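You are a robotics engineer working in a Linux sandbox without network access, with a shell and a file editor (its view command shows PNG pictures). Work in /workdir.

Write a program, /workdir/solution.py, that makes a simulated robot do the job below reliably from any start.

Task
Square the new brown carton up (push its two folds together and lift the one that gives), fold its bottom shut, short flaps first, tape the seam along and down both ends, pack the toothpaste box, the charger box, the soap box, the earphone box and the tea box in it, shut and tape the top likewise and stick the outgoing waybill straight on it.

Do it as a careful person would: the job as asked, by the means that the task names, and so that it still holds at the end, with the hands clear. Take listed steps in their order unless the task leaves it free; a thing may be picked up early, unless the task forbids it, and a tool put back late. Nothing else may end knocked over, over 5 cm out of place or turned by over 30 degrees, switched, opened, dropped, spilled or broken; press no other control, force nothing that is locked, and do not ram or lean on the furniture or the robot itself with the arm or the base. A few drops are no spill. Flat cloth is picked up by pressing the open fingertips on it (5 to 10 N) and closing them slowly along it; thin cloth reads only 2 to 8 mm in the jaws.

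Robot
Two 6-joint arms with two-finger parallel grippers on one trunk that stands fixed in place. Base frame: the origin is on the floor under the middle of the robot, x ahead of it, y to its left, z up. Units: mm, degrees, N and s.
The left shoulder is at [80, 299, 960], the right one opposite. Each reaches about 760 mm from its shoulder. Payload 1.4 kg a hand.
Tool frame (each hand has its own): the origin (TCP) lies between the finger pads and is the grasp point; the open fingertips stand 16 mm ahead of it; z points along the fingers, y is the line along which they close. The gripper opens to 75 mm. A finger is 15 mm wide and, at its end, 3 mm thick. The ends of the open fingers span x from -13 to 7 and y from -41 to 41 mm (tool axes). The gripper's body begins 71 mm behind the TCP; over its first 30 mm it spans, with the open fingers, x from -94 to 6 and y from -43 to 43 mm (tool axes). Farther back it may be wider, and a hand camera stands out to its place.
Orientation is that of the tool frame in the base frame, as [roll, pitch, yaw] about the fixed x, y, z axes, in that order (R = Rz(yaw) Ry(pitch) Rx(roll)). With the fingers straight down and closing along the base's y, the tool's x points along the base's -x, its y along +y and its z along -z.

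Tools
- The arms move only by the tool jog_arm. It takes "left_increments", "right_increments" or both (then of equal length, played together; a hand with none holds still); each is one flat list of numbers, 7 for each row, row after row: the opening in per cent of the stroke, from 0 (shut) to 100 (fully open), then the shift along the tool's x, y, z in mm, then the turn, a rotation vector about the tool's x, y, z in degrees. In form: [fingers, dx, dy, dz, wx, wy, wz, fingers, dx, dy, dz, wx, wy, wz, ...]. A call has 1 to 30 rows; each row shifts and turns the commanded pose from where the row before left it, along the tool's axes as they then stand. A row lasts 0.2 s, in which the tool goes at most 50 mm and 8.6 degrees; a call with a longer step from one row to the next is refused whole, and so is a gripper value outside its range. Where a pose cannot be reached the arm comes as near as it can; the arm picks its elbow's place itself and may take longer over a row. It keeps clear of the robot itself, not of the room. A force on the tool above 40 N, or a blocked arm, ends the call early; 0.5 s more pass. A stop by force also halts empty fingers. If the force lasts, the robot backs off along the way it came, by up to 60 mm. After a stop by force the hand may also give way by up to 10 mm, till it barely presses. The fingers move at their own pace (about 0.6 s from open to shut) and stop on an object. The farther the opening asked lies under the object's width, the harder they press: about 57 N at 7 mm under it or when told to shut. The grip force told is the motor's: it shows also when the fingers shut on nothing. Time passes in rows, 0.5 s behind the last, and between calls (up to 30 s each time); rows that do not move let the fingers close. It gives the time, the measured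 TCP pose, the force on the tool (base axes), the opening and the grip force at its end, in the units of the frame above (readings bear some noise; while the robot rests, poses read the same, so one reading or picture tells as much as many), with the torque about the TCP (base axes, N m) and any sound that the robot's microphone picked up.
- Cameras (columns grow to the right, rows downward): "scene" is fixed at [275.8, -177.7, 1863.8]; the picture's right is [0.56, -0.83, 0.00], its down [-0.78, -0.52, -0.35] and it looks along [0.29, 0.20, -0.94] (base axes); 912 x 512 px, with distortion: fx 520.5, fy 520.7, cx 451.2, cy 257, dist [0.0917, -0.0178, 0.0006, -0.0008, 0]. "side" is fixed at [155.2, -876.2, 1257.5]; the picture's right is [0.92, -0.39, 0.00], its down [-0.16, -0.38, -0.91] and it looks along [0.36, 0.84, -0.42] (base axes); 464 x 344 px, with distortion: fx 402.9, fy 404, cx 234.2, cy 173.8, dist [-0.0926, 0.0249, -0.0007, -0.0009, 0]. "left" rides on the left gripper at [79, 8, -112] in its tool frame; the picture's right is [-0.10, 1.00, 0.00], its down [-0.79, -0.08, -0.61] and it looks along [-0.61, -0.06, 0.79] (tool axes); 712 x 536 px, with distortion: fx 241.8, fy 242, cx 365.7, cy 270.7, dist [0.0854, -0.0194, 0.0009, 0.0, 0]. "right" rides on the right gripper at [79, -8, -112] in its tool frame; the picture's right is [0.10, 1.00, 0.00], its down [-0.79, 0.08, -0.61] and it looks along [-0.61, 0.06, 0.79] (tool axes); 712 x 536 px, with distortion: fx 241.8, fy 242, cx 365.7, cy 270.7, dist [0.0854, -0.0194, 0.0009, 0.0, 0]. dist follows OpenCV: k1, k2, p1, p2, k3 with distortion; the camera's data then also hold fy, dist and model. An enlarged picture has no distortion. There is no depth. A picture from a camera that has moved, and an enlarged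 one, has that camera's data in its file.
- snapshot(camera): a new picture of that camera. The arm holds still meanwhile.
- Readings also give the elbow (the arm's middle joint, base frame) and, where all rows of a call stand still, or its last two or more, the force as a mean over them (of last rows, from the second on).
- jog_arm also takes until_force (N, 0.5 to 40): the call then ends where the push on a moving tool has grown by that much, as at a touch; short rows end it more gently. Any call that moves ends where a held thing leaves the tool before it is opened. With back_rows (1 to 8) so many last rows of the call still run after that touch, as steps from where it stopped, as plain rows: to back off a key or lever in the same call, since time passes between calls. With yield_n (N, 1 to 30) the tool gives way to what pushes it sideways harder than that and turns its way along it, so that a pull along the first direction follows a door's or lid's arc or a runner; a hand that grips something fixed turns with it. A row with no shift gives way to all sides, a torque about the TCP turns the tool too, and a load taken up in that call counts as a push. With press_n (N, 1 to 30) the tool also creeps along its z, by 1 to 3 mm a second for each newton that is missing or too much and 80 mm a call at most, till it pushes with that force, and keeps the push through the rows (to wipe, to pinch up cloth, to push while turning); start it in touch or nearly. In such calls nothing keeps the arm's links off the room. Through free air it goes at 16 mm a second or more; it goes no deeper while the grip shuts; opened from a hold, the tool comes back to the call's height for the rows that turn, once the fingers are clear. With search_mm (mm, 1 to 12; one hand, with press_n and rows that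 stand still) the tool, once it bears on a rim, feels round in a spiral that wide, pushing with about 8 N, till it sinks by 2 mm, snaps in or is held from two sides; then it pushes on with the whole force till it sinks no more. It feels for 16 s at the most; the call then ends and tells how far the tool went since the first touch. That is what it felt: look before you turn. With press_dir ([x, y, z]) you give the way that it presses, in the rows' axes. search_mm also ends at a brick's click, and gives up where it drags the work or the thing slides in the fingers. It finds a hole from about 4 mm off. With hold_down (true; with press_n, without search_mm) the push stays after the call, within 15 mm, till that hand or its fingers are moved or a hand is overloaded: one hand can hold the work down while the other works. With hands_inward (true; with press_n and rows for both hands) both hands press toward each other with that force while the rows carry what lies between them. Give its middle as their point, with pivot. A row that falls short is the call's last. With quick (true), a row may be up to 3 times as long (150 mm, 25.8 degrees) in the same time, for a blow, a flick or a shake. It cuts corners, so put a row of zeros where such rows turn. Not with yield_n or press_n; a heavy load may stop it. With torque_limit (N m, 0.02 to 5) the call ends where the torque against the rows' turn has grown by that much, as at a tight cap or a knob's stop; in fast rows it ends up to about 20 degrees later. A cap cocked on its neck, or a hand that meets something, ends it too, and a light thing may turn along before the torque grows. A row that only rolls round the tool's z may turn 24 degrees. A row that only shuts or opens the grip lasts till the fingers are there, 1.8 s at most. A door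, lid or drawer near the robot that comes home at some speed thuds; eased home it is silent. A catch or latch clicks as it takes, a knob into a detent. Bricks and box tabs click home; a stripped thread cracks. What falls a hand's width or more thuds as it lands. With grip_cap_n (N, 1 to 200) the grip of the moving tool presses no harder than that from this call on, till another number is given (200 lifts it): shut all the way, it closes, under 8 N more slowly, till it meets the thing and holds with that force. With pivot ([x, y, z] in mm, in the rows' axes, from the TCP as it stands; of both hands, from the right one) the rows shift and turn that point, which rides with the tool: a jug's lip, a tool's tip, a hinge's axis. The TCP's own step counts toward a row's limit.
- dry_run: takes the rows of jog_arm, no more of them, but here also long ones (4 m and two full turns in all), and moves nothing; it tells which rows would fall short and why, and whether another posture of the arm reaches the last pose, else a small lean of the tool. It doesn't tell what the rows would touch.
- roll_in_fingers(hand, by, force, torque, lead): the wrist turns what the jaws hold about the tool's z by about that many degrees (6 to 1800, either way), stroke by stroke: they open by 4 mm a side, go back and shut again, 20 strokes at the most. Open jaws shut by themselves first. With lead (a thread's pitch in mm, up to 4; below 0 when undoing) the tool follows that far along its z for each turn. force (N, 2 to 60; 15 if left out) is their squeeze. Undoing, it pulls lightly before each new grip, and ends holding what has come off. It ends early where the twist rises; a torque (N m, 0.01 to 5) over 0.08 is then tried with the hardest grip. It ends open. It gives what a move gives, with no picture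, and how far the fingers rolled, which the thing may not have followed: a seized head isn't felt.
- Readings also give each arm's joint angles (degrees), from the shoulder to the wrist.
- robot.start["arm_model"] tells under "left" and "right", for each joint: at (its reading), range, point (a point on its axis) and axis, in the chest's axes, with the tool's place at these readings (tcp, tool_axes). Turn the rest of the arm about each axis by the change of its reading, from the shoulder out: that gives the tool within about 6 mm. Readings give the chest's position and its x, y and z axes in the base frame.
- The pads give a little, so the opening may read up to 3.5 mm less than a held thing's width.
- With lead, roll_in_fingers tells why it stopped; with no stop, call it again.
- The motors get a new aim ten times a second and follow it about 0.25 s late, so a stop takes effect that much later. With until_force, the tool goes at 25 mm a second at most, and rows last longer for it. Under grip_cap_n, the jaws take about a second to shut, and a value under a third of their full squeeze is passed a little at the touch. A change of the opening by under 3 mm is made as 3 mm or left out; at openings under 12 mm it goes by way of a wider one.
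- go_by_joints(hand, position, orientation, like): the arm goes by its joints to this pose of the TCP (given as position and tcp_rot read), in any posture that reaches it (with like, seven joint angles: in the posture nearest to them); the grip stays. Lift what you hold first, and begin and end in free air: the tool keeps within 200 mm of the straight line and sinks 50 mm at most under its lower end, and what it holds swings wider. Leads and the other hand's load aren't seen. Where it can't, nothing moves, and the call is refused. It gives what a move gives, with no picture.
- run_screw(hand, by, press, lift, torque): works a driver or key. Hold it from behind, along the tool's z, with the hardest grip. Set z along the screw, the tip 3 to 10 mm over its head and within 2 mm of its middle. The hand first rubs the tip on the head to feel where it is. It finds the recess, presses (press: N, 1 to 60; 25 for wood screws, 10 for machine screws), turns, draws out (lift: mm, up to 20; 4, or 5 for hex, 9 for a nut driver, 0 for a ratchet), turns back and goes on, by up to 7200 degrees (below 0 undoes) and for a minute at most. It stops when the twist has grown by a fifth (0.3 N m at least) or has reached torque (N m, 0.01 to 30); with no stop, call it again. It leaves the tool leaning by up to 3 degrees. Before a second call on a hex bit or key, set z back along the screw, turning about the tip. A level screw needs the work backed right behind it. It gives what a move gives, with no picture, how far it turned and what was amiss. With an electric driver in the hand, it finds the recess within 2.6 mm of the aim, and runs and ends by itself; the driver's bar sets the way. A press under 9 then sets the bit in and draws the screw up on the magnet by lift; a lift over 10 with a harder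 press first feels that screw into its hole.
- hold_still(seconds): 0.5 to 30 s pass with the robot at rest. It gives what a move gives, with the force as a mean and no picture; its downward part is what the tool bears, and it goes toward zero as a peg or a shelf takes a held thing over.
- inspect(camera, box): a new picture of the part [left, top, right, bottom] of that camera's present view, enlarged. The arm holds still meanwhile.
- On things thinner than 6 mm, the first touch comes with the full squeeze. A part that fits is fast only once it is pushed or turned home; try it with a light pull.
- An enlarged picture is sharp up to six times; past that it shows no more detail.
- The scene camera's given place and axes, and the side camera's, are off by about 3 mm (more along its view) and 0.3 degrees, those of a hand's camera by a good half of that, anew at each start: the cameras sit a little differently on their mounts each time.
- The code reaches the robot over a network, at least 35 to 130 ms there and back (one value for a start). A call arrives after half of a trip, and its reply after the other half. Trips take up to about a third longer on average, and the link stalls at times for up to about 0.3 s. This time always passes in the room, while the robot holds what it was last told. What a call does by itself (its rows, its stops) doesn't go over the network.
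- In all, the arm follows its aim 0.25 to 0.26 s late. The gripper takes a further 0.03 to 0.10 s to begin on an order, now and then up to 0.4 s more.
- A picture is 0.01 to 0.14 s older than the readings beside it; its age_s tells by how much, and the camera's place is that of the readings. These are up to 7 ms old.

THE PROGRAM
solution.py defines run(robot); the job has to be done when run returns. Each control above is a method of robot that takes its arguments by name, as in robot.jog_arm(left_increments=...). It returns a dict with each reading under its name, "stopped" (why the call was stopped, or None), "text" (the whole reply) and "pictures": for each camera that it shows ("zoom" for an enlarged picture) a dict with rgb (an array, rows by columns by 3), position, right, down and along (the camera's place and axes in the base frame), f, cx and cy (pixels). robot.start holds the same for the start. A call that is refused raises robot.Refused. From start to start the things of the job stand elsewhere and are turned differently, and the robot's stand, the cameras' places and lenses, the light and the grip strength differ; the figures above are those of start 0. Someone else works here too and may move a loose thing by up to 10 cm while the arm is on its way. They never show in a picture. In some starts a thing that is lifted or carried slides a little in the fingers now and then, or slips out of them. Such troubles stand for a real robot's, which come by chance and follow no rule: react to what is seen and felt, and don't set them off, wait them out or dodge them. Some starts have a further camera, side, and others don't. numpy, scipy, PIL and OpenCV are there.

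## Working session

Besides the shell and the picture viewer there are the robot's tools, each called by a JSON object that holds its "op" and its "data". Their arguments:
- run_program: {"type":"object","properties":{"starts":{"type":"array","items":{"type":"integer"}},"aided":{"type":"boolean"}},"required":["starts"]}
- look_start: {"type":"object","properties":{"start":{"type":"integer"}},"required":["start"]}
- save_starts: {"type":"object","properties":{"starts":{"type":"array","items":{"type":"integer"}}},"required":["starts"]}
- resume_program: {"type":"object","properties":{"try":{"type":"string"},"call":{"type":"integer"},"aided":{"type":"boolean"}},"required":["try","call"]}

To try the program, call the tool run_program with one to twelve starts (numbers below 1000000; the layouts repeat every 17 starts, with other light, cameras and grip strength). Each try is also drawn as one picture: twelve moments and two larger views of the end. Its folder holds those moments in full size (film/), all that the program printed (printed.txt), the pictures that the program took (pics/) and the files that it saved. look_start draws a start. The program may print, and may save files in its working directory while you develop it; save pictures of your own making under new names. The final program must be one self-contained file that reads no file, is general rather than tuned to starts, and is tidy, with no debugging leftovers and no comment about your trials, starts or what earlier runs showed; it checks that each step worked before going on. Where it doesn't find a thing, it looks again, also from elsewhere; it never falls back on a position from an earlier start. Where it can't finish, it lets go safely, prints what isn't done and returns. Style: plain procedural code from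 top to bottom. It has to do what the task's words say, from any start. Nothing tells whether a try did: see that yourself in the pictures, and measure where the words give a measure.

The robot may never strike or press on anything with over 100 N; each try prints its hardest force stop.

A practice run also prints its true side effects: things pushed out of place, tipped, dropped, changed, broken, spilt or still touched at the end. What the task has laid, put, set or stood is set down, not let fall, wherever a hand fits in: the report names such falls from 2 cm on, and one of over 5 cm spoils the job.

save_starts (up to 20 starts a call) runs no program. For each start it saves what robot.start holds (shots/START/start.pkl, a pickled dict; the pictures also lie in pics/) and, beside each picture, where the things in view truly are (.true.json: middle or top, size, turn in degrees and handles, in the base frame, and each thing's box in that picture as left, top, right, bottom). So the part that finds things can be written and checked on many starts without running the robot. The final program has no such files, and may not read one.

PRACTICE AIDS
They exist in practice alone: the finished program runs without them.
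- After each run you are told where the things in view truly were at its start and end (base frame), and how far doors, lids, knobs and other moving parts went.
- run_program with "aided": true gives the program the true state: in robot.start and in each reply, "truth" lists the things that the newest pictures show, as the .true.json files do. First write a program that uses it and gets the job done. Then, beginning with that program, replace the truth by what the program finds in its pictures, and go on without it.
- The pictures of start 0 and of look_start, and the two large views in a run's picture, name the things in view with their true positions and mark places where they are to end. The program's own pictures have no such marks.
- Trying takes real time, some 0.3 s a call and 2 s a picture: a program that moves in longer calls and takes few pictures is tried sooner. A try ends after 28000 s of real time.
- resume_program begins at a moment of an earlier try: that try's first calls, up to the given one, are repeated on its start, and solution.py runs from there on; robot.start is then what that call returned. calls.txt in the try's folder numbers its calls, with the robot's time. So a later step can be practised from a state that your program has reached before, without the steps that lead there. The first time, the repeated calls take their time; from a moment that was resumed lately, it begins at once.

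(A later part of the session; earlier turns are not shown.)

```bash
cd /workdir && cat src/a_base.py src/b_arm.py src/c_carton.py src/c_room.py
```

```text
"""Squares up a carton, tapes its bottom, packs five boxes, tapes its top and labels it.

Units are mm, degrees and N. A pose is a 4 x 4 matrix in the base frame.
"""
import cv2
import numpy as np
from scipy.optimize import least_squares
from scipy.spatial.transform import Rotation

HANDS = ('left', 'right')
SIDE = {'left': 1.0, 'right': -1.0}
X, Y, Z = np.eye(3)
STATE = {}
ARM = {}


# ---------------------------------------------------------------- geometry

def rot(axis, degrees):
    a = np.asarray(axis, float) / np.linalg.norm(axis)
    k = np.array([[0, -a[2], a[1]], [a[2], 0, -a[0]], [-a[1], a[0], 0]])
    return np.eye(3) + sin(degrees) * k + (1 - cos(degrees)) * k @ k


def sin(degrees):
    return np.sin(np.radians(degrees))


def cos(degrees):
    return np.cos(np.radians(degrees))


def wrap(degrees, period=360):
    return (degrees + period / 2) % period - period / 2


def heading(vector):
    return np.degrees(np.arctan2(vector[1], vector[0]))


def unit(vector):
    return vector / (np.linalg.norm(vector, axis=-1, keepdims=True) + 1e-12)


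def pose(position, turn=np.eye(3)):
    T = np.eye(4)
    T[:3, :3], T[:3, 3] = turn, position
    return T


def shift(x=0.0, y=0.0, z=0.0):
    return pose([x, y, z])


def inv(T):
    return pose(-T[:3, :3].T @ T[:3, 3], T[:3, :3].T)


def xf(T, points):
    return np.asarray(points) @ T[:3, :3].T + T[:3, 3]


def to_vector(R):
    return np.degrees(Rotation.from_matrix(R).as_rotvec())


def from_vector(w):
    return Rotation.from_rotvec(np.radians(w)).as_matrix()


def axes(z, y):
    """The rotation with this z axis whose y axis lies as near to y as it can."""
    z = unit(np.asarray(z, float))
    y = unit(y - z * (y @ z))
    return np.array([np.cross(y, z), y, z]).T


def lean(towards=0.0, tilt=0.0, spin=0.0):
    """Fingers tilted from straight down towards a heading, then spun about their own axis."""
    return rot(Z, towards) @ rot(Y, -tilt) @ np.diag([-1.0, 1, -1]) @ rot(Z, spin)


def placed(point, turn, at):
    """The pose with this rotation that brings its own point `at` to `point`."""
    return pose(np.asarray(point, float) - turn @ at, turn)


def blend(A, B, t, at=np.zeros(3)):
    turn = A[:3, :3] @ from_vector(to_vector(A[:3, :3].T @ B[:3, :3]) * t)
    return placed(xf(A, at) * (1 - t) + xf(B, at) * t, turn, at)


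def rows_between(A, B, step, turn):
    angle = np.degrees(np.arccos(np.clip((np.sum(A[:3, :3] * B[:3, :3]) - 1) / 2, -1, 1)))
    return max(np.linalg.norm(B[:3, 3] - A[:3, 3]) / step, angle / turn)


def block(middle, yaw, size):
    """An obstacle: its middle, its axes and its half sizes."""
    return np.array(middle, float), rot(Z, yaw), np.array(size) / 2


def fail(why):
    raise RuntimeError(why)


# ---------------------------------------------------------------- the arms' model

LOW = np.array([-148.0, -88, 28, -88, 2, -118])
HIGH = np.array([173.0, 118, 170, 88, 178, 118])
UPRIGHT = np.array([0.0, 0, 90, 0, 90, 0])
STIFFNESS = np.radians([80.0, 80, 80, 10, 10, 10])      # N m per degree
FRICTION = np.array([0.22, 0.78, 0.62, 0.72, 0.5, 0.4])  # degrees by which a joint trails
TIP = np.array([-3.0, 0, 16])


def joint_lines(hand):
    s, y = SIDE[hand], 300 * SIDE[hand]
    points = np.array([[60, y, 960], [80, y, 960], [80, y, 1224], [325, y, 1284], [399, y, 1284], [434.3, y, 1284]])
    lines = np.array([[0, 0, -s], [0, 1, 0], [0, 1, 0], [0, 1, 0], [0, 0, s], [-s, 0, 0]])
    cross = np.array([np.cross(a, np.eye(3)).T for a in lines])
    return points, lines, cross, pose([565.3, y, 1240], rot(Y, 90))


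JOINTS = {hand: joint_lines(hand) for hand in HANDS}


def links(hand, q):
    """How each link has moved from the upright posture, and the tool's pose; q may be many."""
    points, _, cross, tool = JOINTS[hand]
    t = np.radians(np.asarray(q) - UPRIGHT)[..., None, None]
    M = np.zeros(t.shape[:-2] + (4, 4))
    M[..., :3, :3] = np.eye(3) + np.sin(t) * cross + (1 - np.cos(t)) * (cross @ cross)
    M[..., :3, 3] = points - (M[..., :3, :3] @ points[:, :, None])[..., 0]
    M[..., 3, 3] = 1
    for j in range(1, 6):
        M[..., j, :, :] = M[..., j - 1, :, :] @ M[..., j, :, :]
    return M, M[..., 5, :, :] @ tool


def levers(hand, q):
    """The tool's pose, and a point on each joint's axis and its direction."""
    points, lines = JOINTS[hand][:2]
    M, T = links(hand, q)
    return T, (M[:, :3, :3] @ points[:, :, None])[..., 0] + M[:, :3, 3], (M[:, :3, :3] @ lines[:, :, None])[..., 0]


def torques(hand, q, loads):
    """Joint torques with which points of the tool exert these forces."""
    T, points, lines = levers(hand, q)
    return sum((np.sum(lines * np.cross(xf(T, at) - points, force), 1) / 1000 for force, at in loads), np.zeros(6))


def tool_pose(hand, q, errors=None):
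    """Where the tool truly is at these joint readings, given the arm's calibrated errors."""
    errors = ARM[hand]['errors'] if errors is None else errors
    T, _, lines = levers(hand, q + errors[:6])
    return pose(T[:3, 3], from_vector(errors[6:9] @ lines[3:]) @ T[:3, :3])


def posture(hand, T):
    """The joint angles at which an ideal arm has its tool at T; T may be many. Out of reach, the elbow is straight."""
    side, R = SIDE[hand], T[..., :3, :3]
    x, y, z = np.moveaxis(T[..., :3, 3] + R @ [-44, 0, -166.3] - [60, 300 * side, 960], -1, 0)
    swing = np.arctan2(y, x)[..., None]
    ahead = np.cos(swing) * R[..., 0, :] + np.sin(swing) * R[..., 1, :]
    across = np.cos(swing) * R[..., 1, :] - np.sin(swing) * R[..., 0, :]
    pitch = wrap(np.degrees(np.arctan2(-R[..., 2, 2], ahead[..., 2])) - 45) + 45
    out, up = np.hypot(x, y) - 20 - 74 * cos(pitch), z + 74 * sin(pitch)
    bend = np.degrees(np.arccos(np.clip((out ** 2 + up ** 2 - 264 ** 2 - 252.24 ** 2) / (2 * 264 * 252.24), -1, 1)))
    shoulder = np.degrees(np.arctan2(out, up) - np.arctan2(252.24 * sin(bend), 264 + 252.24 * cos(bend)))
    return np.stack([-side * np.degrees(swing[..., 0]), shoulder, bend + 13.76, pitch - shoulder - bend + 76.24,
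                     90 + side * np.degrees(np.arcsin(np.clip(across[..., 2], -1, 1))),
                     -side * np.degrees(np.arctan2(across[..., 0], across[..., 1]))], -1)


def solve(hand, T):
    """The joint readings that truly bring the tool to T."""
    ideal = T
    for _ in range(3):
        q = posture(hand, ideal) - ARM[hand]['errors'][:6]
        ideal = pose(T[:3, 3], links(hand, q + ARM[hand]['errors'][:6])[1][:3, :3] @ tool_pose(hand, q)[:3, :3].T @ T[:3, :3])
    return q


def margin(q):
    """How far the joints stay from their limits; q may be many."""
    return np.minimum(q - LOW, HIGH - q).min(-1)


# ---------------------------------------------------------------- keeping clear

def hand_balls(gap):
    """Balls (x, y, z, radius in the tool frame) that fill the fingers, the gripper, its camera and the wrist."""
    balls = [(x, y, z, 22) for x in (-74, -44, -14) for y in (-24, 24) for z in (-92, -116)]
    balls += [(79, 0, -118, 22), (50, 0, -122, 12), (20, 0, -126, 12), (-44, 0, -140, 38), (-44, 0, -170, 42)]
    for z in (12, 0, -14, -28, -44, -60):
        r = max(4, 1.5 + 0.13 * (16 - z))
        for x in np.arange(7 - r, r - 13 - 0.9 * (12 - z), -1.7 * r):
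            balls += [(x, side * (gap / 2 + r - 2), z, r) for side in (-1, 1)]
    return np.array(balls, float)


def arm_balls(hand, q, gap, held=None):
    """For each posture the balls' middles, then their radii, and the leeway that the fingertips get."""
    M, T = links(hand, np.atleast_2d(q))
    tool = hand_balls(gap) if held is None else np.r_[hand_balls(gap), held]
    points = JOINTS[hand][0]
    parts = [(T, tool[:, :3]), (M[:, 2], np.linspace(points[2], points[3], 6)), (M[:, 1], np.linspace(points[1], points[2], 5)[2:4])]
    middles = np.concatenate([p @ F[:, :3, :3].transpose(0, 2, 1) + F[:, None, :3, 3] for F, p in parts], 1)
    leeway = np.zeros(middles.shape[1])
    leeway[:len(hand_balls(gap))] = np.clip(34 - 0.45 * (16 - hand_balls(gap)[:, 2]), 0, None)
    return middles.astype('f4'), np.r_[tool[:, 3], np.full(8, 42.0)], leeway


def as_obstacle(hand, q, gap, held=None):
    middles, radii, _ = arm_balls(hand, q, gap, held)
    keep = (radii > 11) | (np.arange(len(radii)) % 5 == 0)
    return middles[:, keep].reshape(-1, 3), np.tile(np.maximum(radii[keep], 10), len(middles))


def clearance(hand, q, blocks, gap, held=None, other=None, working=False):
    """For each posture, how far the arm and what it holds stay from the blocks and the other arm."""
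    middles, radii, leeway = arm_balls(hand, q, gap, held)
    far = np.full(middles.shape[:2], 1e3, 'f4')
    for middle, turn, half in blocks:
        x, y, z = np.abs((middles - np.float32(middle)) @ np.float32(turn)).transpose(2, 0, 1) - np.float32(half)[:, None, None]
        outside = np.sqrt(np.maximum(x, 0) ** 2 + np.maximum(y, 0) ** 2 + np.maximum(z, 0) ** 2)
        far = np.minimum(far, outside + np.minimum(np.maximum(np.maximum(x, y), z), 0))
    if other is not None:
        squares = (middles ** 2).sum(2)[..., None] - 2 * middles @ other[0].T + (other[0] ** 2).sum(1)
        far = np.minimum(far, (np.sqrt(np.maximum(squares, 0)) - other[1]).min(2) - 15)
    return (far - radii + leeway * working).min(1)


def rate(hand, ways, blocks, gap, held=None, other=None):
    """For each way, a row of tool poses, the least of its joints' margin and its clearance."""
    q = posture(hand, np.array(ways))
    score = margin(q).min(1)
    for k in range(q.shape[1]):
        good = score > 0
        if good.any():
            score[good] = np.minimum(score[good], clearance(hand, q[good, k], blocks, gap, held, other, True))
    return score


def other_hand(hand):
    return HANDS[hand == 'left']


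def other_arm(hand):
    other = other_hand(hand)
    return as_obstacle(other, joints(other), finger_gap(other), ARM[other]['held'])


def route(hand, start, end, blocks, gap, room=28):
    """Postures from start to end between which the joints can move evenly without touching anything."""
    other, held = other_arm(hand), ARM[hand]['held']
    weights = np.array([7, 7, 6, 4, 3, 1.5])

    def far(q):
        return clearance(hand, q, blocks, gap, held, other)

    def length(step):
        return np.linalg.norm(step * weights, axis=-1)

    def free(a, b):
        q = np.linspace(a, b, int(length(b - a) / 15) + 2)
        need = np.minimum(ends[0] + 0.08 * length(q - start), ends[1] + 0.08 * length(q - end)) - 3
        return (far(q) >= np.minimum(room, need)).all()

    ends = far(np.array([start, end]))
    if free(start, end):
        return [start, end]
    chance = np.random.default_rng(1)
    t = chance.random((600, 1))
    vias = start * (1 - t) + end * t + chance.normal(size=(600, 6)) * chance.uniform(4, 35, (600, 1))
    vias = np.clip(vias, LOW + 5, HIGH - 5)
    vias = vias[far(vias) > room]
    outward, inward = [], []
    for via in vias[np.argsort(length(vias - start) + length(vias - end))][:200]:
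        out, home = free(start, via), free(via, end)
        if out and home:
            return [start, via, end]
        outward += [via] * bool(out)
        inward += [via] * bool(home)
    for a in outward[:14]:
        for b in inward[:14]:
            if free(a, b):
                return [start, a, b, end]
    return route(hand, start, end, blocks, gap, room / 2) if room > 10 else fail(f'no clear way for the {hand} arm')


# ---------------------------------------------------------------- moving

def note(reply):
    if 'left_position' in reply:
        STATE['reply'] = reply
    STATE['heard'] += [line for line in reply.get('text', '').split('\n') if line.startswith('heard')]
    return reply


def reading(hand):
    reply = STATE['reply']
    return pose(reply[hand + '_position'], Rotation.from_euler('xyz', reply[hand + '_tcp_rot'], degrees=True).as_matrix())


def joints(hand):
    return posture(hand, reading(hand))


def where(hand):
    return tool_pose(hand, joints(hand))


def finger_gap(hand):
    return STATE['reply'][hand + '_finger_gap']


def take_stock(hand):
    """Makes the place where the arm stands its aim, as the robot does after a stop."""
    ARM[hand].update(sent=reading(hand), q=joints(hand), aim=where(hand), force=np.zeros(3), way=np.zeros(6), trim=np.zeros(6))


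def begin(robot):
    STATE.update({'robot': robot, 'heard': [], 'whole': {}, 'table colour': {}, 'scene error': np.zeros(6)})
    note(robot.start if 'left_position' in robot.start else robot.hold_still(seconds=0.5))
    for hand in HANDS:
        ARM[hand] = dict(errors=np.zeros(12), opening=100.0, point=TIP, weight=[], held=None)
        take_stock(hand)


def command(hand, q, force=np.zeros(3)):
    """The pose to ask of the soft arm so that it reaches q and exerts this force there."""
    arm = ARM[hand]
    arm['way'] = np.clip(arm['way'] + (q - arm['q']) / 0.15, -1, 1)
    arm['q'], arm['force'] = q, force
    give = torques(hand, q, arm['weight'] + [(force, arm['point'])]) / STIFFNESS
    return links(hand, np.clip(q + give + FRICTION * arm['way'] + arm['trim'], LOW + 0.5, HIGH - 0.5))[1]


def send(tracks, openings=None, **options):
    """Plays rows of commanded poses, for one hand or both. Tells whether they all ran."""
    last = {hand: ARM[hand]['sent'] for hand in tracks}
    rows = []
    for k in range(len(next(iter(tracks.values())))):
        parts = int(max(rows_between(last[hand], tracks[hand][k], 49, 8.4) for hand in tracks)) + 1
        rows += [{hand: blend(last[hand], tracks[hand][k], (i + 1) / parts) for hand in tracks} for i in range(parts)]
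        last = rows[-1]
    for hand, opening in (openings or {}).items():
        ARM[hand]['opening'] = float(opening)
    for first in range(0, len(rows), 30):
        increments = {hand + '_increments': [] for hand in tracks}
        for row in rows[first:first + 30]:
            for hand, T in row.items():
                step = inv(ARM[hand]['sent']) @ T
                increments[hand + '_increments'] += [ARM[hand]['opening'], *step[:3, 3].tolist(), *to_vector(step[:3, :3]).tolist()]
                ARM[hand]['sent'] = T
        reply = note(STATE['robot'].jog_arm(**increments, **options))
        if reply['stopped'] or 'out of reach' in reply['text']:
            print('cut short:', reply['stopped'] or [line for line in reply['text'].split('\n') if 'out of reach' in line])
            for hand in tracks:
                take_stock(hand)
            return False
    return True


def follow(step=25, turn=6, openings=None, **ways):
    """Moves the hands together in straight lines through their stations: poses, or (pose, force to exert)."""
    ways = {hand: way if isinstance(way, list) else [way] for hand, way in ways.items()}
    tracks = {hand: [] for hand in ways}
    for k in range(max(map(len, ways.values()))):
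        goals = {hand: way[min(k, len(way) - 1)] for hand, way in ways.items()}
        goals = {hand: goal if isinstance(goal, tuple) else (goal, np.zeros(3)) for hand, goal in goals.items()}
        rows = int(max(max(rows_between(ARM[hand]['aim'], T, step, turn), np.linalg.norm(force - ARM[hand]['force']) * 4 / step)
                       for hand, (T, force) in goals.items())) + 1
        for hand, (T, force) in goals.items():
            arm = ARM[hand]
            before = arm['force']
            for t in np.arange(1, rows + 1) / rows:
                q = solve(hand, blend(arm['aim'], T, t, arm['point']))
                if margin(q) < -4:
                    for moved in ways:
                        take_stock(moved)
                    fail(f'the {hand} arm cannot reach {T[:3, 3].round()}')
                tracks[hand].append(command(hand, q, before * (1 - t) + np.asarray(force) * t))
            arm['aim'] = T
    return send(tracks, openings)


def travel(hand, T, blocks, opening=None):
    """Takes the hand to T through free air, by a way that keeps clear of the blocks and the other arm."""
    arm = ARM[hand]
    end = solve(hand, T)
    if margin(end) < -1:
        fail(f'the {hand} arm cannot reach {T[:3, 3].round()}')
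    way = route(hand, arm['q'], end, blocks, max(finger_gap(hand), 0.75 * (opening or 0)))
    pace = (38, 6.5) if arm['held'] is None else (28, 5)
    track = []
    arm['trim'] = arm['trim'] * bool(arm['weight'])
    for a, b in zip(way, way[1:]):
        poses = links(hand, np.linspace(a, b, 21))[1]
        rows = int(20 * max(rows_between(A, B, *pace) for A, B in zip(poses, poses[1:]))) + 1
        track += [command(hand, q) for q in np.linspace(a, b, rows + 1)[1:]]
    arm['aim'] = T
    return send({hand: track}, None if opening is None else {hand: opening})


def fingers(rows=3, **openings):
    return send({hand: [ARM[hand]['sent']] * rows for hand in openings}, openings)


def off_aim(hand):
    """How far the hand's working point stands from where it should."""
    arm = ARM[hand]
    return xf(where(hand), arm['point']) - xf(arm['aim'], arm['point'])


def trim(hand, against=None, gain=1.0):
    """Learns from the readings how far the arm stays off its aim, except along what it presses against."""
    arm = ARM[hand]
    free = arm['aim'] if against is None else pose(against * (off_aim(hand) @ against)) @ arm['aim']
    error = solve(hand, free) - joints(hand)
    arm['trim'] = np.clip(arm['trim'] + gain * error, -7, 7)
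    return error


def settle(*hands, within=1.5):
    """Corrects the hands, in free air, until they stand where they should."""
    for _ in range(3):
        off = [hand for hand in hands if np.linalg.norm(off_aim(hand)) > within]
        if not off:
            return
        for hand in off:
            error = trim(hand)
            ARM[hand]['way'] = np.where(np.abs(error) > 0.12, np.sign(error), ARM[hand]['way'])
        send({hand: [command(hand, ARM[hand]['q'], ARM[hand]['force'])] for hand in off})


def wait(seconds):
    note(STATE['robot'].hold_still(seconds=seconds))




# ---------------------------------------------------------------- the carton's model
# Its frame lies in its middle: x along the long walls, z towards the end that is being worked on.
# Walls and flaps are numbered short +x, short -x, long +y, long -y; flaps 4 to 7 are at the other end.

TABLE = 750.0
LENGTH, WIDTH, BOARD, FLAP = 220.0, 150.0, 3.5, 75.5
HALF_HEIGHT = (47.0, 47.0, 50.5, 50.5)
HALF_SPAN = (WIDTH / 2, WIDTH / 2, LENGTH / 2, LENGTH / 2)
LID = 54.0


def carton(T, corner=90.0, flaps=np.zeros(8)):
    return dict(pose=T, corner=corner, flaps=np.array(flaps, float))


def wall_frame(k, corner=90.0):
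    """In the middle of a wall's inner face: x along the wall, y outward."""
    half_turn = pose(np.zeros(3), rot(Z, 180 * (k % 2)))
    if k < 2:
        return half_turn @ pose(LENGTH / 2 * X, rot(Z, corner - 180))
    return half_turn @ pose(rot(Z, corner) @ X * WIDTH / 2)


def flap_frame(k, fold, corner=90.0):
    """In the middle of a flap's crease, on its inner face: x along the crease, y outward, z to its edge."""
    end = pose(np.zeros(3), rot(Y, 180 * (k // 4)))
    return wall_frame(k % 4, corner) @ end @ pose(HALF_HEIGHT[k % 4] * Z, rot(X, fold))


def panels(box):
    """The four walls and eight flaps, as blocks."""
    found = []
    for k in range(4):
        T = box['pose'] @ wall_frame(k, box['corner'])
        found.append((xf(T, Y * BOARD / 2), T[:3, :3], np.array([HALF_SPAN[k], BOARD / 2, HALF_HEIGHT[k]])))
    for k in range(8):
        T = box['pose'] @ flap_frame(k, box['flaps'][k], box['corner'])
        found.append((xf(T, [0, BOARD / 2, FLAP / 2]), T[:3, :3], np.array([HALF_SPAN[k % 4] - 2.5, BOARD / 2, FLAP / 2])))
    return found


CUBE = np.array([[i, j, k] for i in (-1, 1) for j in (-1, 1) for k in (-1, 1)], float)


def corners(blocks):
    return np.array([middle + (CUBE * half) @ turn.T for middle, turn, half in blocks])


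def set_down(box, spot, turn, lift=0.0):
    """The carton turned thus, with its middle over the spot and its lowest point `lift` over the table."""
    lowest = corners(panels({**box, 'pose': pose(np.zeros(3), turn)}))[..., 2].min()
    return {**box, 'pose': pose([spot[0], spot[1], TABLE + lift - lowest], turn)}


def on_face(frame, turn, at, fingers_apart=0.0):
    """The tool pose with this rotation whose fingertips rest on a panel's outer face, at its point (x, z)."""
    tips = np.array([[x, y * (fingers_apart / 2 + 3), 0] for x in (-7.5, 7.5) for y in (-1, 1)]) @ turn.T
    return placed(xf(frame, [at[0], BOARD - (tips @ frame[:3, 1]).min(), at[1]]), turn, TIP)


# ---------------------------------------------------------------- the room

# A thing's parts: where they lie in its frame, their length, width and top, and their colour beside the table's.
SHAPES = {
    'toothpaste box': [dict(at=(0, 0), size=(145, 40, 34), colour=(-0.42, 0.06, -0.1))],
    'charger box': [dict(at=(0, 0), size=(75, 52, 34), colour=(0.14, 0.08, 0.25))],
    'soap box': [dict(at=(0, 0), size=(80, 52, 30), colour=(0.56, 0.24, -0.25))],
    'earphone box': [dict(at=(0, 0), size=(72, 50, 28), colour=(0.14, 0.09, -0.95))],
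    'tea box': [dict(at=(0, 0), size=(68, 50, 40), colour=(-0.25, -0.28, -0.25))],
    'gun': [dict(at=(0, 0), size=(130, 22, 43), colour=(-0.3, 0.5, -0.5)),
            dict(at=(124.5, 27.4), size=(108, 108, 52), colour=(0.64, -0.5, -0.25), round=True),
            dict(at=(124.5, 27.4), size=(76, 76, 54), colour=(-0.3, 0.5, -0.4), round=True)],
    'feeder': [dict(at=(0, 0), size=(105, 118, 75), colour=(0.1, 0.17, -0.95)),
               dict(at=(-36, 0), size=(94, 60, 75), colour=(0.14, 0.08, 0.2))],
}
GUN_HEAD = dict(at=(160, -18), size=(168, 60, 52))
BOXES = [name for name in SHAPES if name.endswith('box')]
THINGS = {}
PARKED = {hand: pose([200, 300 * SIDE[hand], 1010], lean()) for hand in HANDS}
ROOM = [block([20, 0, 820], 0, [300, 900, 100]), block([-50, 0, 1300], 0, [70, 70, 900]),
        block([60, 300, 920], 0, [100, 100, 160]), block([60, -300, 920], 0, [100, 100, 160]),
        block([700, 0, TABLE - 50], 0, [1100, 3000, 100])]
ANYTHING = block([700, 0, TABLE], 0, [1100, 3000, 156])


def bulk(name, T):
    """The blocks that a thing fills when it lies at T."""
    parts = SHAPES[name][:2] + [GUN_HEAD] * (name == 'gun')
    return [(xf(T, [*part['at'], part['size'][2] / 2]), T[:3, :3], np.array(part['size']) / 2) for part in parts]


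def surroundings(*but):
    """Everything that an arm has to keep clear of, but for the things named."""
    blocks = ROOM + STATE['walls'] + [part for name, T in THINGS.items() if name not in but for part in bulk(name, T)]
    return blocks if 'carton' in but else blocks + panels(STATE['carton'])


def room_for(blocks, *but):
    """How far these blocks, seen from above, stay from the things on the table."""
    gaps = [1e3]
    for middle, turn, half in [part for name, T in THINGS.items() if name not in but for part in bulk(name, T)]:
        cloud = corners(blocks).reshape(-1, 3)[:, :2].astype('f4')
        hull = cv2.convexHull(cloud)
        edge = [middle + turn @ (half * [a, b, 0]) for a in np.linspace(-1, 1, 5) for b in np.linspace(-1, 1, 5)]
        gaps += [-cv2.pointPolygonTest(hull, point[:2].tolist(), True) for point in edge]
    return min(gaps)


def choose(what, options, scores):
    best = int(np.argmax(scores))
    print(what, round(scores[best]), options[best])
    if scores[best] < -2:
        fail(f'no room to {what}')
    return options[best]


def park(hand, opening=None):
    travel(hand, PARKED[hand], surroundings(), opening)


def bring(poses, opening):
    """Takes both hands to their poses, first the one whose place is the freer."""
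    first, second = sorted(poses, key=lambda hand: -clearance(hand, solve(hand, poses[hand]), [], 40, None, other_arm(hand))[0])
    if clearance(first, solve(first, poses[first]), [], 40, None, other_arm(first))[0] < 15:
        park(second)
    for hand in (first, second):
        travel(hand, poses[hand], surroundings(), opening[hand] if isinstance(opening, dict) else opening)
    settle(*poses)
```

```bash
cd /workdir && cat src/d_see.py src/e_find.py
```

```text
# ---------------------------------------------------------------- pictures

CAMERA_AT = np.array([79.0, 0, -112])
TABLE_GREEN = np.array([-0.19, -0.17])
SIGHT = unit(np.array([-0.26, 0, 1]))


def take_view(camera, picture):
    place = pose(picture['position'], np.array([picture['right'], picture['down'], picture['along']]).T)
    lens = np.array([[picture['f'], 0, picture['cx']], [0, picture.get('fy', picture['f']), picture['cy']], [0, 0, 1]])
    view = dict(camera=camera, rgb=picture['rgb'], lens=lens, dist=np.array(picture.get('dist', np.zeros(5)), float), place=place,
                arms=[as_obstacle(hand, joints(hand), finger_gap(hand), ARM[hand]['held']) for hand in HANDS if hand != camera])
    if camera in HANDS:
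        view.update(q=joints(camera), gap=finger_gap(camera), place=inv(reading(camera)) @ place)
    return view


def look(camera, point=None, radius=200):
    """A new picture; enlarged about a point, if one is given."""
    robot, whole = STATE['robot'], STATE['whole'].get(camera)
    if camera in HANDS:
        wait(0.6)
    if point is not None and whole is not None:
        whole = {**whole, 'q': joints(camera)} if camera in HANDS else whole
        size = np.array(whole['rgb'].shape[1::-1])
        half = radius * whole['lens'][0, 0] / np.linalg.norm(view_pose(whole)[:3, 3] - point) * size / size[1]
        middle = np.clip(project(whole, point)[0], half, size - half)
        if (half < size / 2).all():
            box = np.r_[middle - half, middle + half].astype(int).tolist()
            return take_view(camera, note(robot.inspect(camera=camera, box=box))['pictures']['zoom'])
    STATE['whole'][camera] = take_view(camera, note(robot.snapshot(camera=camera))['pictures'][camera])
    return STATE['whole'][camera]


def view_pose(view):
    if view['camera'] in HANDS:
        return tool_pose(view['camera'], view['q']) @ pose(ARM[view['camera']]['errors'][9:]) @ view['place']
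    error = STATE['scene error']
    return pose(view['place'][:3, 3] + error[:3], from_vector(error[3:]) @ view['place'][:3, :3])


def project(view, points):
    """The pixels at which points are seen; far outside the picture for those that lie beside or behind the camera."""
    x, y, z = xf(inv(view_pose(view)), np.reshape(points, (-1, 3))).T
    ahead = z > 0.5 * np.hypot(x, y)
    x, y = x / np.where(ahead, z, 1e9), y / np.where(ahead, z, 1e9)
    r, (k1, k2, p1, p2, _) = x * x + y * y, view['dist']
    grow = 1 + k1 * r + k2 * r * r
    flat = np.c_[x * grow + 2 * p1 * x * y + p2 * (r + 2 * x * x), y * grow + 2 * p2 * x * y + p1 * (r + 2 * y * y), np.ones(len(x))]
    return np.where(ahead[:, None], flat @ view['lens'][:2].T, -1e4)


def sight_lines(view, pixels):
    """The directions, in the camera's axes, in which these pixels look."""
    if len(pixels) == 0:
        return np.zeros((0, 3))
    flat = cv2.undistortPoints(np.array(pixels, float).reshape(-1, 1, 2), view['lens'], view['dist'])[:, 0]
    return unit(np.c_[flat, np.ones(len(flat))])


def on_plane(view, pixels, height):
    T = view_pose(view)
    rays = sight_lines(view, pixels) @ T[:3, :3].T
    return T[:3, 3] + rays * (height - T[2, 3]) / np.minimum(rays[:, 2:], -1e-3)


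def sample(view, image, points, outside=0):
    """What an image that goes with this view shows at points in space, laid out in rows and columns."""
    pixels = project(view, points).reshape(points.shape[:2] + (2,)).astype('f4')
    return cv2.remap(image.astype('f4'), pixels, None, cv2.INTER_LINEAR, borderValue=(outside,) * 3)


def grid(frame, xs, ys):
    return xf(frame, np.stack(np.meshgrid(xs, ys, [0.0], indexing='ij'), -1)[:, :, 0])


def tint(view):
    """For each pixel, how much redder, bluer and brighter it is than the table, as logarithms."""
    if 'tint' not in view:
        red, green, blue = np.log(cv2.GaussianBlur(view['rgb'].astype('f4'), (0, 0), 0.8) + 4).transpose(2, 0, 1)
        colour = np.dstack([red - green, blue - green, green])
        if view['camera'] not in STATE['table colour']:
            seen = sample(view, colour, grid(shift(z=TABLE), np.arange(330, 620, 6), np.arange(-500, 500, 6))).reshape(-1, 3)
            seen = seen[(seen[:, 2] > 3.9) & (np.abs(seen[:, :2] - TABLE_GREEN).max(1) < 0.14)]
            alike = (np.abs(seen[::8, None, :2] - seen[:, :2]).max(2) < 0.025)
            STATE['table colour'][view['camera']] = np.median(seen[alike[np.argmax(alike.sum(1))]], 0)
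        view['tint'] = (colour - STATE['table colour'][view['camera']]).transpose(2, 0, 1)
    return view['tint']


def is_table(view, within=0.11):
    red, blue, light = tint(view)
    return (np.hypot(red, blue) < within) & (light > -1.1)


def is_brown(view):
    red, blue, light = tint(view)
    return (red > 0.18) & (blue < -0.08) & (np.abs(red - blue - 0.58) < 0.25) & (light > -1.6)


def grow(mask, by):
    """Widens a mask by so many pixels, or narrows it."""
    disc = cv2.getStructuringElement(cv2.MORPH_ELLIPSE, (2 * abs(by) + 1,) * 2)
    return (cv2.dilate if by > 0 else cv2.erode)(mask.astype('u1'), disc) > 0


def patches(mask, least):
    """The connected parts of a mask that have at least so many pixels, the largest first."""
    _, labels, stats, _ = cv2.connectedComponentsWithStats(mask.astype('u1'), connectivity=4)
    return [labels == k for k in 1 + np.argsort(-stats[1:, 4]) if stats[k, 4] >= least]


def outline(view, inside, thing, most=160):
    """Sight lines along the border of `inside`, where it runs between the thing and the bare table."""
    border = grow(inside, 1) & ~grow(inside, -1) & grow(grow(is_table(view), -1), 4) & grow(thing, 3)
    pixels = np.argwhere(border)[:, ::-1]
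    return view, sight_lines(view, np.random.default_rng(0).permutation(pixels)[:most])


def ray_gaps(outlines, blocks):
    """By how much each sight line misses the blocks; below zero, how deep it runs through them."""
    places = [view_pose(view) for view, _ in outlines]
    origins = np.concatenate([np.tile(T[:3, 3], (len(lines), 1)) for T, (_, lines) in zip(places, outlines)])
    rays = np.concatenate([lines @ T[:3, :3].T for T, (_, lines) in zip(places, outlines)])
    middles, turns, halves = map(np.array, zip(*blocks))
    along, one, two = rays @ turns, [1, 2, 0], [2, 0, 1]
    reach = halves[:, None, one] * np.abs(along[..., two]) + halves[:, None, two] * np.abs(along[..., one])
    gaps = np.abs(np.cross((origins - middles[:, None]) @ turns, along)) - reach
    return (gaps / np.sqrt(np.maximum(1 - along ** 2, 1e-6))).max(2).min(0)


def fit(gaps, guess, leeway, scales=(12, 4, 1.5)):
    """The values near the guess that make the gaps small, outliers aside, and the gaps that remain."""
    guess, leeway = np.array(guess, float), np.array(leeway, float)

    def errors(change, scale):
        miss = gaps(guess + change * leeway) / scale
        return np.r_[np.sign(miss) * np.sqrt(np.log1p(miss ** 2)) / 3, change]

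    change = np.zeros(len(guess))
    for scale in scales:
        change = least_squares(errors, change, args=(scale,), ftol=1e-3, xtol=1e-3, max_nfev=15).x
    return guess + change * leeway, gaps(guess + change * leeway)


def viewpoints(hand, target, distances, blocks):
    """Hand poses, and their postures, that show the target from these distances."""
    turns = [lean(towards, tilt, towards - yaw) for towards in range(-180, 180, 30) for tilt in range(0, 61, 15)
             for yaw in range(-90, 91, 30) if tilt or not towards]
    poses = np.array([placed(target - distance * turn @ SIGHT, turn, CAMERA_AT) for turn in turns for distance in distances])
    poses = poses[(margin(posture(hand, poses)) > 10) & (poses[:, 0] @ np.r_[CAMERA_AT, 1] > min(target[0] - 90, 230))]
    if len(poses):
        poses = poses[clearance(hand, posture(hand, poses), blocks, 75, ARM[hand]['held'], other_arm(hand)) > 30]
    return poses, posture(hand, poses)


# ---------------------------------------------------------------- finding the things

def flat_carton(x, y, seam):
    return set_down(carton(np.eye(4), 2.0), (x, y), rot(Z, seam) @ rot(X, -90))


def carton_outline(view, box, leeway):
    """The outline of the brown patches that lie where the carton is expected."""
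    expected = np.zeros(view['rgb'].shape[:2], 'u1')
    for middle, turn, half in panels(box):
        pixels = project(view, middle + (CUBE * (half + leeway)) @ turn.T)
        if (pixels[:, 0] > -1e4).all():
            cv2.fillConvexPoly(expected, cv2.convexHull(pixels.astype('i4')), 1)
    return outline(view, tint(view)[0] - tint(view)[1] > 0.28, is_brown(view) & (expected > 0))


def spot_flat_carton(view):
    """Where the large brown sheet lies, and the heading of its length."""
    points = grid(shift(z=TABLE + 8), np.arange(100, 800, 4), np.arange(-450, 450, 4))
    brown = grow(grow(grow(sample(view, is_brown(view), points) > 0.5, 2), -14), 12)
    for patch in patches(brown, 2500)[:1]:
        (x, y), (a, b), angle = cv2.minAreaRect(points[patch][:, :2].astype('f4'))
        spot = [x, y, (angle + 45) % 90 + 45]
        seen = [carton_outline(view, flat_carton(*spot), 50)]
        spot, gaps = fit(lambda p: ray_gaps(seen, panels(flat_carton(*p))), spot, [50, 50, 10], (25, 8, 3))
        if (np.abs(gaps) < 4).sum() > 70:
            return spot
    return None


def seam_heading(box):
    return heading(box['pose'][:3, 0])


def find_carton(flaps=(), corner=1.0, leeway=25, cameras=('scene',)):
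    """Corrects the carton's place, its corner angle and these flaps from its outline. Tells how far it has moved."""
    box, flaps = STATE['carton'], list(flaps)
    tilt = rot(Z, -seam_heading(box)) @ box['pose'][:3, :3]

    def model(values):
        folds = box['flaps'].copy()
        folds[flaps] = values[4:]
        return set_down(carton(np.eye(4), values[3], folds), values[:2], rot(Z, values[2]) @ tilt)

    guess = np.r_[box['pose'][:2, 3], seam_heading(box), box['corner'], box['flaps'][flaps]]
    views = [look(camera, box['pose'][:3, 3] if camera == 'scene' else None, 280) for camera in cameras]
    seen = [carton_outline(view, box, leeway + 25) for view in views]
    values, gaps = fit(lambda p: ray_gaps(seen, panels(model(p))), guess,
                       np.r_[leeway, leeway, leeway / 3, corner, [20] * len(flaps)], (20, 7, 2.5))
    print('  found', values.round(1), len(gaps), np.mean(np.abs(gaps) < 3).round(2))
    STATE['carton'], STATE['last views'] = model(values), views
    return np.linalg.norm(values[:2] - guess[:2]) + 2 * abs(values[2] - guess[2])


def carton_moved():
    """Tells whether the carton's outline has left its known place; if so, finds it again with the arms away."""
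    box = STATE['carton']
    seen = carton_outline(look('scene', box['pose'][:3, 3], 280), box, 110)
    if len(seen[1]) < 25 or np.mean(np.abs(ray_gaps([seen], panels(box))) < 6) > 0.6:
        return False
    for hand in HANDS:
        follow(**{hand: shift(z=40) @ ARM[hand]['aim']})
        park(hand)
    find_carton(leeway=110)
    return True


def unhidden(view, points):
    """How much a view counts at each point: nothing where an arm is in the way, little where it looks askew."""
    T = view_pose(view)
    rays = unit(points - T[:3, 3])
    clear = np.ones(view['rgb'].shape[:2], 'u1')
    for middles, radii in view['arms']:
        sizes = (radii + 10) * view['lens'][0, 0] / np.linalg.norm(middles - T[:3, 3], axis=1)
        for pixel, size in zip(project(view, middles).astype(int).tolist(), sizes):
            cv2.circle(clear, pixel, int(size), 0, -1)
    weight = sample(view, clear, points) * rays[..., 2] ** 4
    if view['camera'] in HANDS:
        x, y, z = np.moveaxis(rays @ (T @ inv(view['place']))[:3, :3], -1, 0)
        between = (np.abs(y) < (view['gap'] / 2 - 6) / 160 * np.hypot(x, z)) & (x > -1.3 * z)
        weight *= (x > -0.55 * z) | (np.abs(y) > (view['gap'] / 2 + 24) / 72 * np.abs(x)) | between
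    else:
        weight *= points[..., 0] > 190
    return weight


def likeness(views, points, colour):
    """How much the views agree that this colour is seen at each point."""
    total, weights = 0, 0.05
    for view in views:
        weight = unhidden(view, points)
        seen = cv2.GaussianBlur(sample(view, tint(view).transpose(1, 2, 0), points), (0, 0), 1.2)
        spread = np.array([0.07, 0.06, 0.45]) + 0.3 * np.abs(colour)
        total, weights = total + weight * np.exp(-(((seen - colour) / spread) ** 2).sum(2) / 2), weights + weight
    return total / weights


def covers(part, points, margin=0):
    x, y = np.moveaxis(np.abs(points[..., :2] - part['at']), -1, 0)
    length, width = np.array(part['size'][:2]) / 2 + margin
    return np.hypot(x, y) < length if part.get('round') else (x < length) & (y < width)


def search(name, views, middle, reach):
    """Where a thing's colours are seen best with bare table round them, and how well."""
    parts, span = SHAPES[name], 4 * (max(abs(part['at'][0]) + part['size'][0] // 2 for part in SHAPES[name]) // 4 + 7)
    xs, ys = (np.arange(m - r - span, m + r + span, 4.0) for m, r in zip(middle, reach))
    maps = [likeness(views, grid(shift(z=TABLE + part['size'][2]), xs, ys), part['colour']) for part in parts]
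    maps.append(likeness(views, grid(shift(z=TABLE + 15), xs, ys), np.zeros(3)))
    best, inner = (-1, None), int(span // 4)
    for yaw in range(-90, 90, 10):
        local = grid(pose(np.zeros(3), rot(Z, -yaw)), *[np.arange(-span, span + 1, 4)] * 2)
        masks = [covers(part, local, -4) & ~np.any([covers(top, local) for top in parts[k + 1:]] + [local[..., 2] > 0], 0)
                 for k, part in enumerate(parts)]
        masks.append(np.any([covers(part, local, 24) for part in parts], 0) & ~np.any([covers(part, local, 8) for part in parts], 0))
        means = [cv2.filter2D(image, -1, mask / mask.sum())[inner:-inner, inner:-inner] for image, mask in zip(maps, masks)]
        score = np.prod(np.maximum(means, 0), 0) ** (1 / len(means))
        i, j = np.unravel_index(np.argmax(score), score.shape)
        if score[i, j] > best[0]:
            best = score[i, j], pose([xs[i + inner], ys[j + inner], TABLE], rot(Z, yaw))
    return best


def rim(part):
    """Points along the edge of a part's top, and the directions that lead outward there."""
    length, width, height = part['size']
    if part.get('round'):
        outward = np.array([rot(Z, angle) @ X for angle in range(0, 360, 10)])
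        points = outward * length / 2
    else:
        sides = [(s * X, Y, length, width) for s in (-1, 1)] + [(s * Y, X, width, length) for s in (-1, 1)]
        outward = np.repeat([side[0] for side in sides], 12, 0)
        points = np.array([out * far / 2 + t * along * wide for out, along, far, wide in sides for t in np.linspace(-0.44, 0.44, 12)])
    return points + [*part['at'], height], outward


def sharpen(parts, T, views):
    """Shifts and turns a pose until the edges of the parts' tops lie on the edges in the pictures."""
    points, outward = map(np.concatenate, zip(*map(rim, parts)))
    weights = [unhidden(view, xf(T, points)[None]) for view in views]
    for step, turn in ((2.5, 3), (1.2, 1.5), (0.5, 0.6)):
        tries = [T @ pose([step * x, step * y, 0], rot(Z, turn * w)) for x in range(-3, 4) for y in range(-3, 4) for w in range(-3, 4)]
        sides = [np.array([xf(M, points + s * (0.7 + 0.7 * step) * outward) for M in tries]) for s in (-1, 1)]
        score = 0
        for view, weight in zip(views, weights):
            if weight.mean() > 0.3 * max(map(np.mean, weights)):
                inside, outside = (sample(view, tint(view).transpose(1, 2, 0), side) for side in sides)
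                score = score + (np.tanh(np.linalg.norm((inside - outside) * [3, 3, 1], axis=2)) * weight).sum(1)
        T = tries[int(np.argmax(score))]
    return T


def unknown_things(near):
    """What the arms keep clear of while they do not know what stands on the table."""
    return ROOM + [ANYTHING, block([near + 500, 0, TABLE], 0, [500, 3000, 560]),
                   block([500, 650, 1000], 0, [1500, 300, 1000]), block([100, 500, 1021], 0, [300, 110, 50])]


def calibrate(views, spot):
    """Finds the errors of the arms and of the scene camera with which all views agree on the flat carton."""
    def gaps(values):
        STATE['scene error'], ARM['left']['errors'], ARM['right']['errors'] = np.split(values[3:], [6, 18])
        return ray_gaps(seen, panels(flat_carton(*values[:3])))

    start = np.r_[spot, np.zeros(30)]
    leeway = np.r_[30, 30, 5, [3] * 3, [0.3] * 3, ([1.0] * 6 + [2.5] * 3 + [2, 2, 3]) * 2]
    seen = [carton_outline(view, flat_carton(*spot), 45) for view in views]
    values, left = fit(gaps, start, leeway, (25, 8, 3, 1.5))
    if np.median(np.abs(left)) > 3:
        fail('the cameras do not agree on where the carton lies')
    for hand in HANDS:
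        ARM[hand]['aim'] = tool_pose(hand, ARM[hand]['q'])
    return values[:3]


def find_room(views):
    """Finds the table's front edge, the wall with the door on the left, and the card that stands behind the carton."""
    xs, ys = np.arange(100, 1100, 4), np.arange(-500, 700, 4)
    points = grid(shift(z=TABLE), xs, ys)
    bare = likeness(views, points, np.zeros(3)) > 0.3
    front = xs[np.argmax(bare.sum(1) > 40)]
    left = ys[::-1][np.argmax(bare[(xs > front) & (xs < front + 600)].sum(0)[::-1] > 25)]
    STATE.update(front=front, left=left)
    STATE['walls'] = [block([500, left + 150, 1000], 0, [1500, 300, 1000]), block([front - 130, left, 1021], 0, [260, 120, 50])]
    x, y = STATE['carton']['pose'][:2, 3]
    solid = grow(grow(~bare & (points[..., 0] > x + 200) & (np.abs(points[..., 1] - y) < 420), -12), 12)
    foot = np.c_[xs[np.argmax(solid, 0)], ys][solid.any(0)]
    near, slope = np.median(foot[np.abs(foot[:, 1] - y) < 100, 0]), 0
    (near, slope), gaps = fit(lambda p: foot[:, 0] - p[0] - p[1] * (foot[:, 1] - y), [near, slope], [100, 0.3], (20, 6))
    foot = foot[np.abs(gaps) < 15]
    card = pose(np.r_[(foot[0] + foot[-1]) / 2, TABLE], rot(Z, -np.degrees(np.arctan(slope))) @ rot(Y, 30))
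    STATE['walls'].append((xf(card, [50, 0, 170]), card[:3, :3], np.array([50, np.linalg.norm(foot[-1] - foot[0]) / 2 + 10, 170])))


def tour(hand, middle, blocks):
    """Pictures of the flat carton from postures that differ as much as they can."""
    poses, q = viewpoints(hand, middle, (280, 330, 400), blocks)
    chosen = [int(np.argmax(margin(q)))]
    for _ in range(6):
        chosen.append(int(np.argmax(np.linalg.norm((q[:, None] - q[chosen]) * [2, 1.5, 1.5, 1, 1, 0.6], axis=2).min(1))))
    views = []
    for k in sorted(chosen, key=lambda k: q[k, 5]):
        travel(hand, poses[k], blocks)
        views.append(look(hand))
    return views


def look_from(hand, target, distances, blocks, choice=0):
    """A picture of the target from as straight above as the arm easily gets, or from a lesser choice of place."""
    poses, q = viewpoints(hand, target, distances, blocks)
    if len(poses) == 0:
        return []
    steep = -(poses[:, :3, :3] @ SIGHT)[:, 2]
    order = np.argsort(np.abs(q - ARM[hand]['q']).max(1) / 300 - steep - np.minimum(margin(q), 25) / 200)
    travel(hand, poses[order[7 * choice % len(order)]], blocks)
    return [look(hand)]


def look_round(views):
    """Adds pictures from the hands of those parts of the table that the arms hid from the scene camera."""
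    x = STATE['carton']['pose'][0, 3]
    points = grid(shift(z=TABLE + 35), np.arange(STATE['front'] - 20, x + 260, 10), np.arange(-540, STATE['left'] - 30, 10))
    tried = np.zeros(points.shape[:2], bool)
    for _ in range(7):
        unseen = (np.max([unhidden(view, points) for view in views], 0) < 0.5) & ~tried
        depth = cv2.distanceTransform(np.pad(unseen, 1).astype('u1'), cv2.DIST_L2, 3)[1:-1, 1:-1]
        if depth.max() < 2.9:
            break
        target = points.reshape(-1, 3)[np.argmax(depth)]
        tried |= np.linalg.norm(points - target, axis=2) < 50
        views += look_from(HANDS[int(target[1] < 0)], target, (340, 290), ROOM + STATE['walls'] + [ANYTHING])


def survey():
    """Calibrates arms and cameras on the flat carton, and finds everything on the table."""
    for hand in HANDS:
        travel(hand, PARKED[hand], unknown_things(330), 100)
    for _ in range(3):
        whole = look('scene')
        spot = spot_flat_carton(whole)
        if spot is not None:
            break
    else:
        fail('the flat carton is not to be seen')
    blocks, middle = unknown_things(spot[0]), np.r_[spot[:2], TABLE]
    close, wide = [look('scene', middle, 240)], [whole]
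    for hand in HANDS:
        close += tour(hand, middle, blocks)
        travel(hand, PARKED[hand], blocks)
    STATE['carton'] = flat_carton(*calibrate(close, spot))
    find_room(wide + close)
    look_round(wide)
    find_room(wide + close)
    for name in SHAPES:
        score, T = search(name, wide, (500, 0), (340, 660))
        print(name, round(score, 2))
        if score > 0.25:
            THINGS[name] = sharpen(SHAPES[name], T, wide)
    for hand in HANDS:
        park(hand)
    STATE['views'] = close, wide
```

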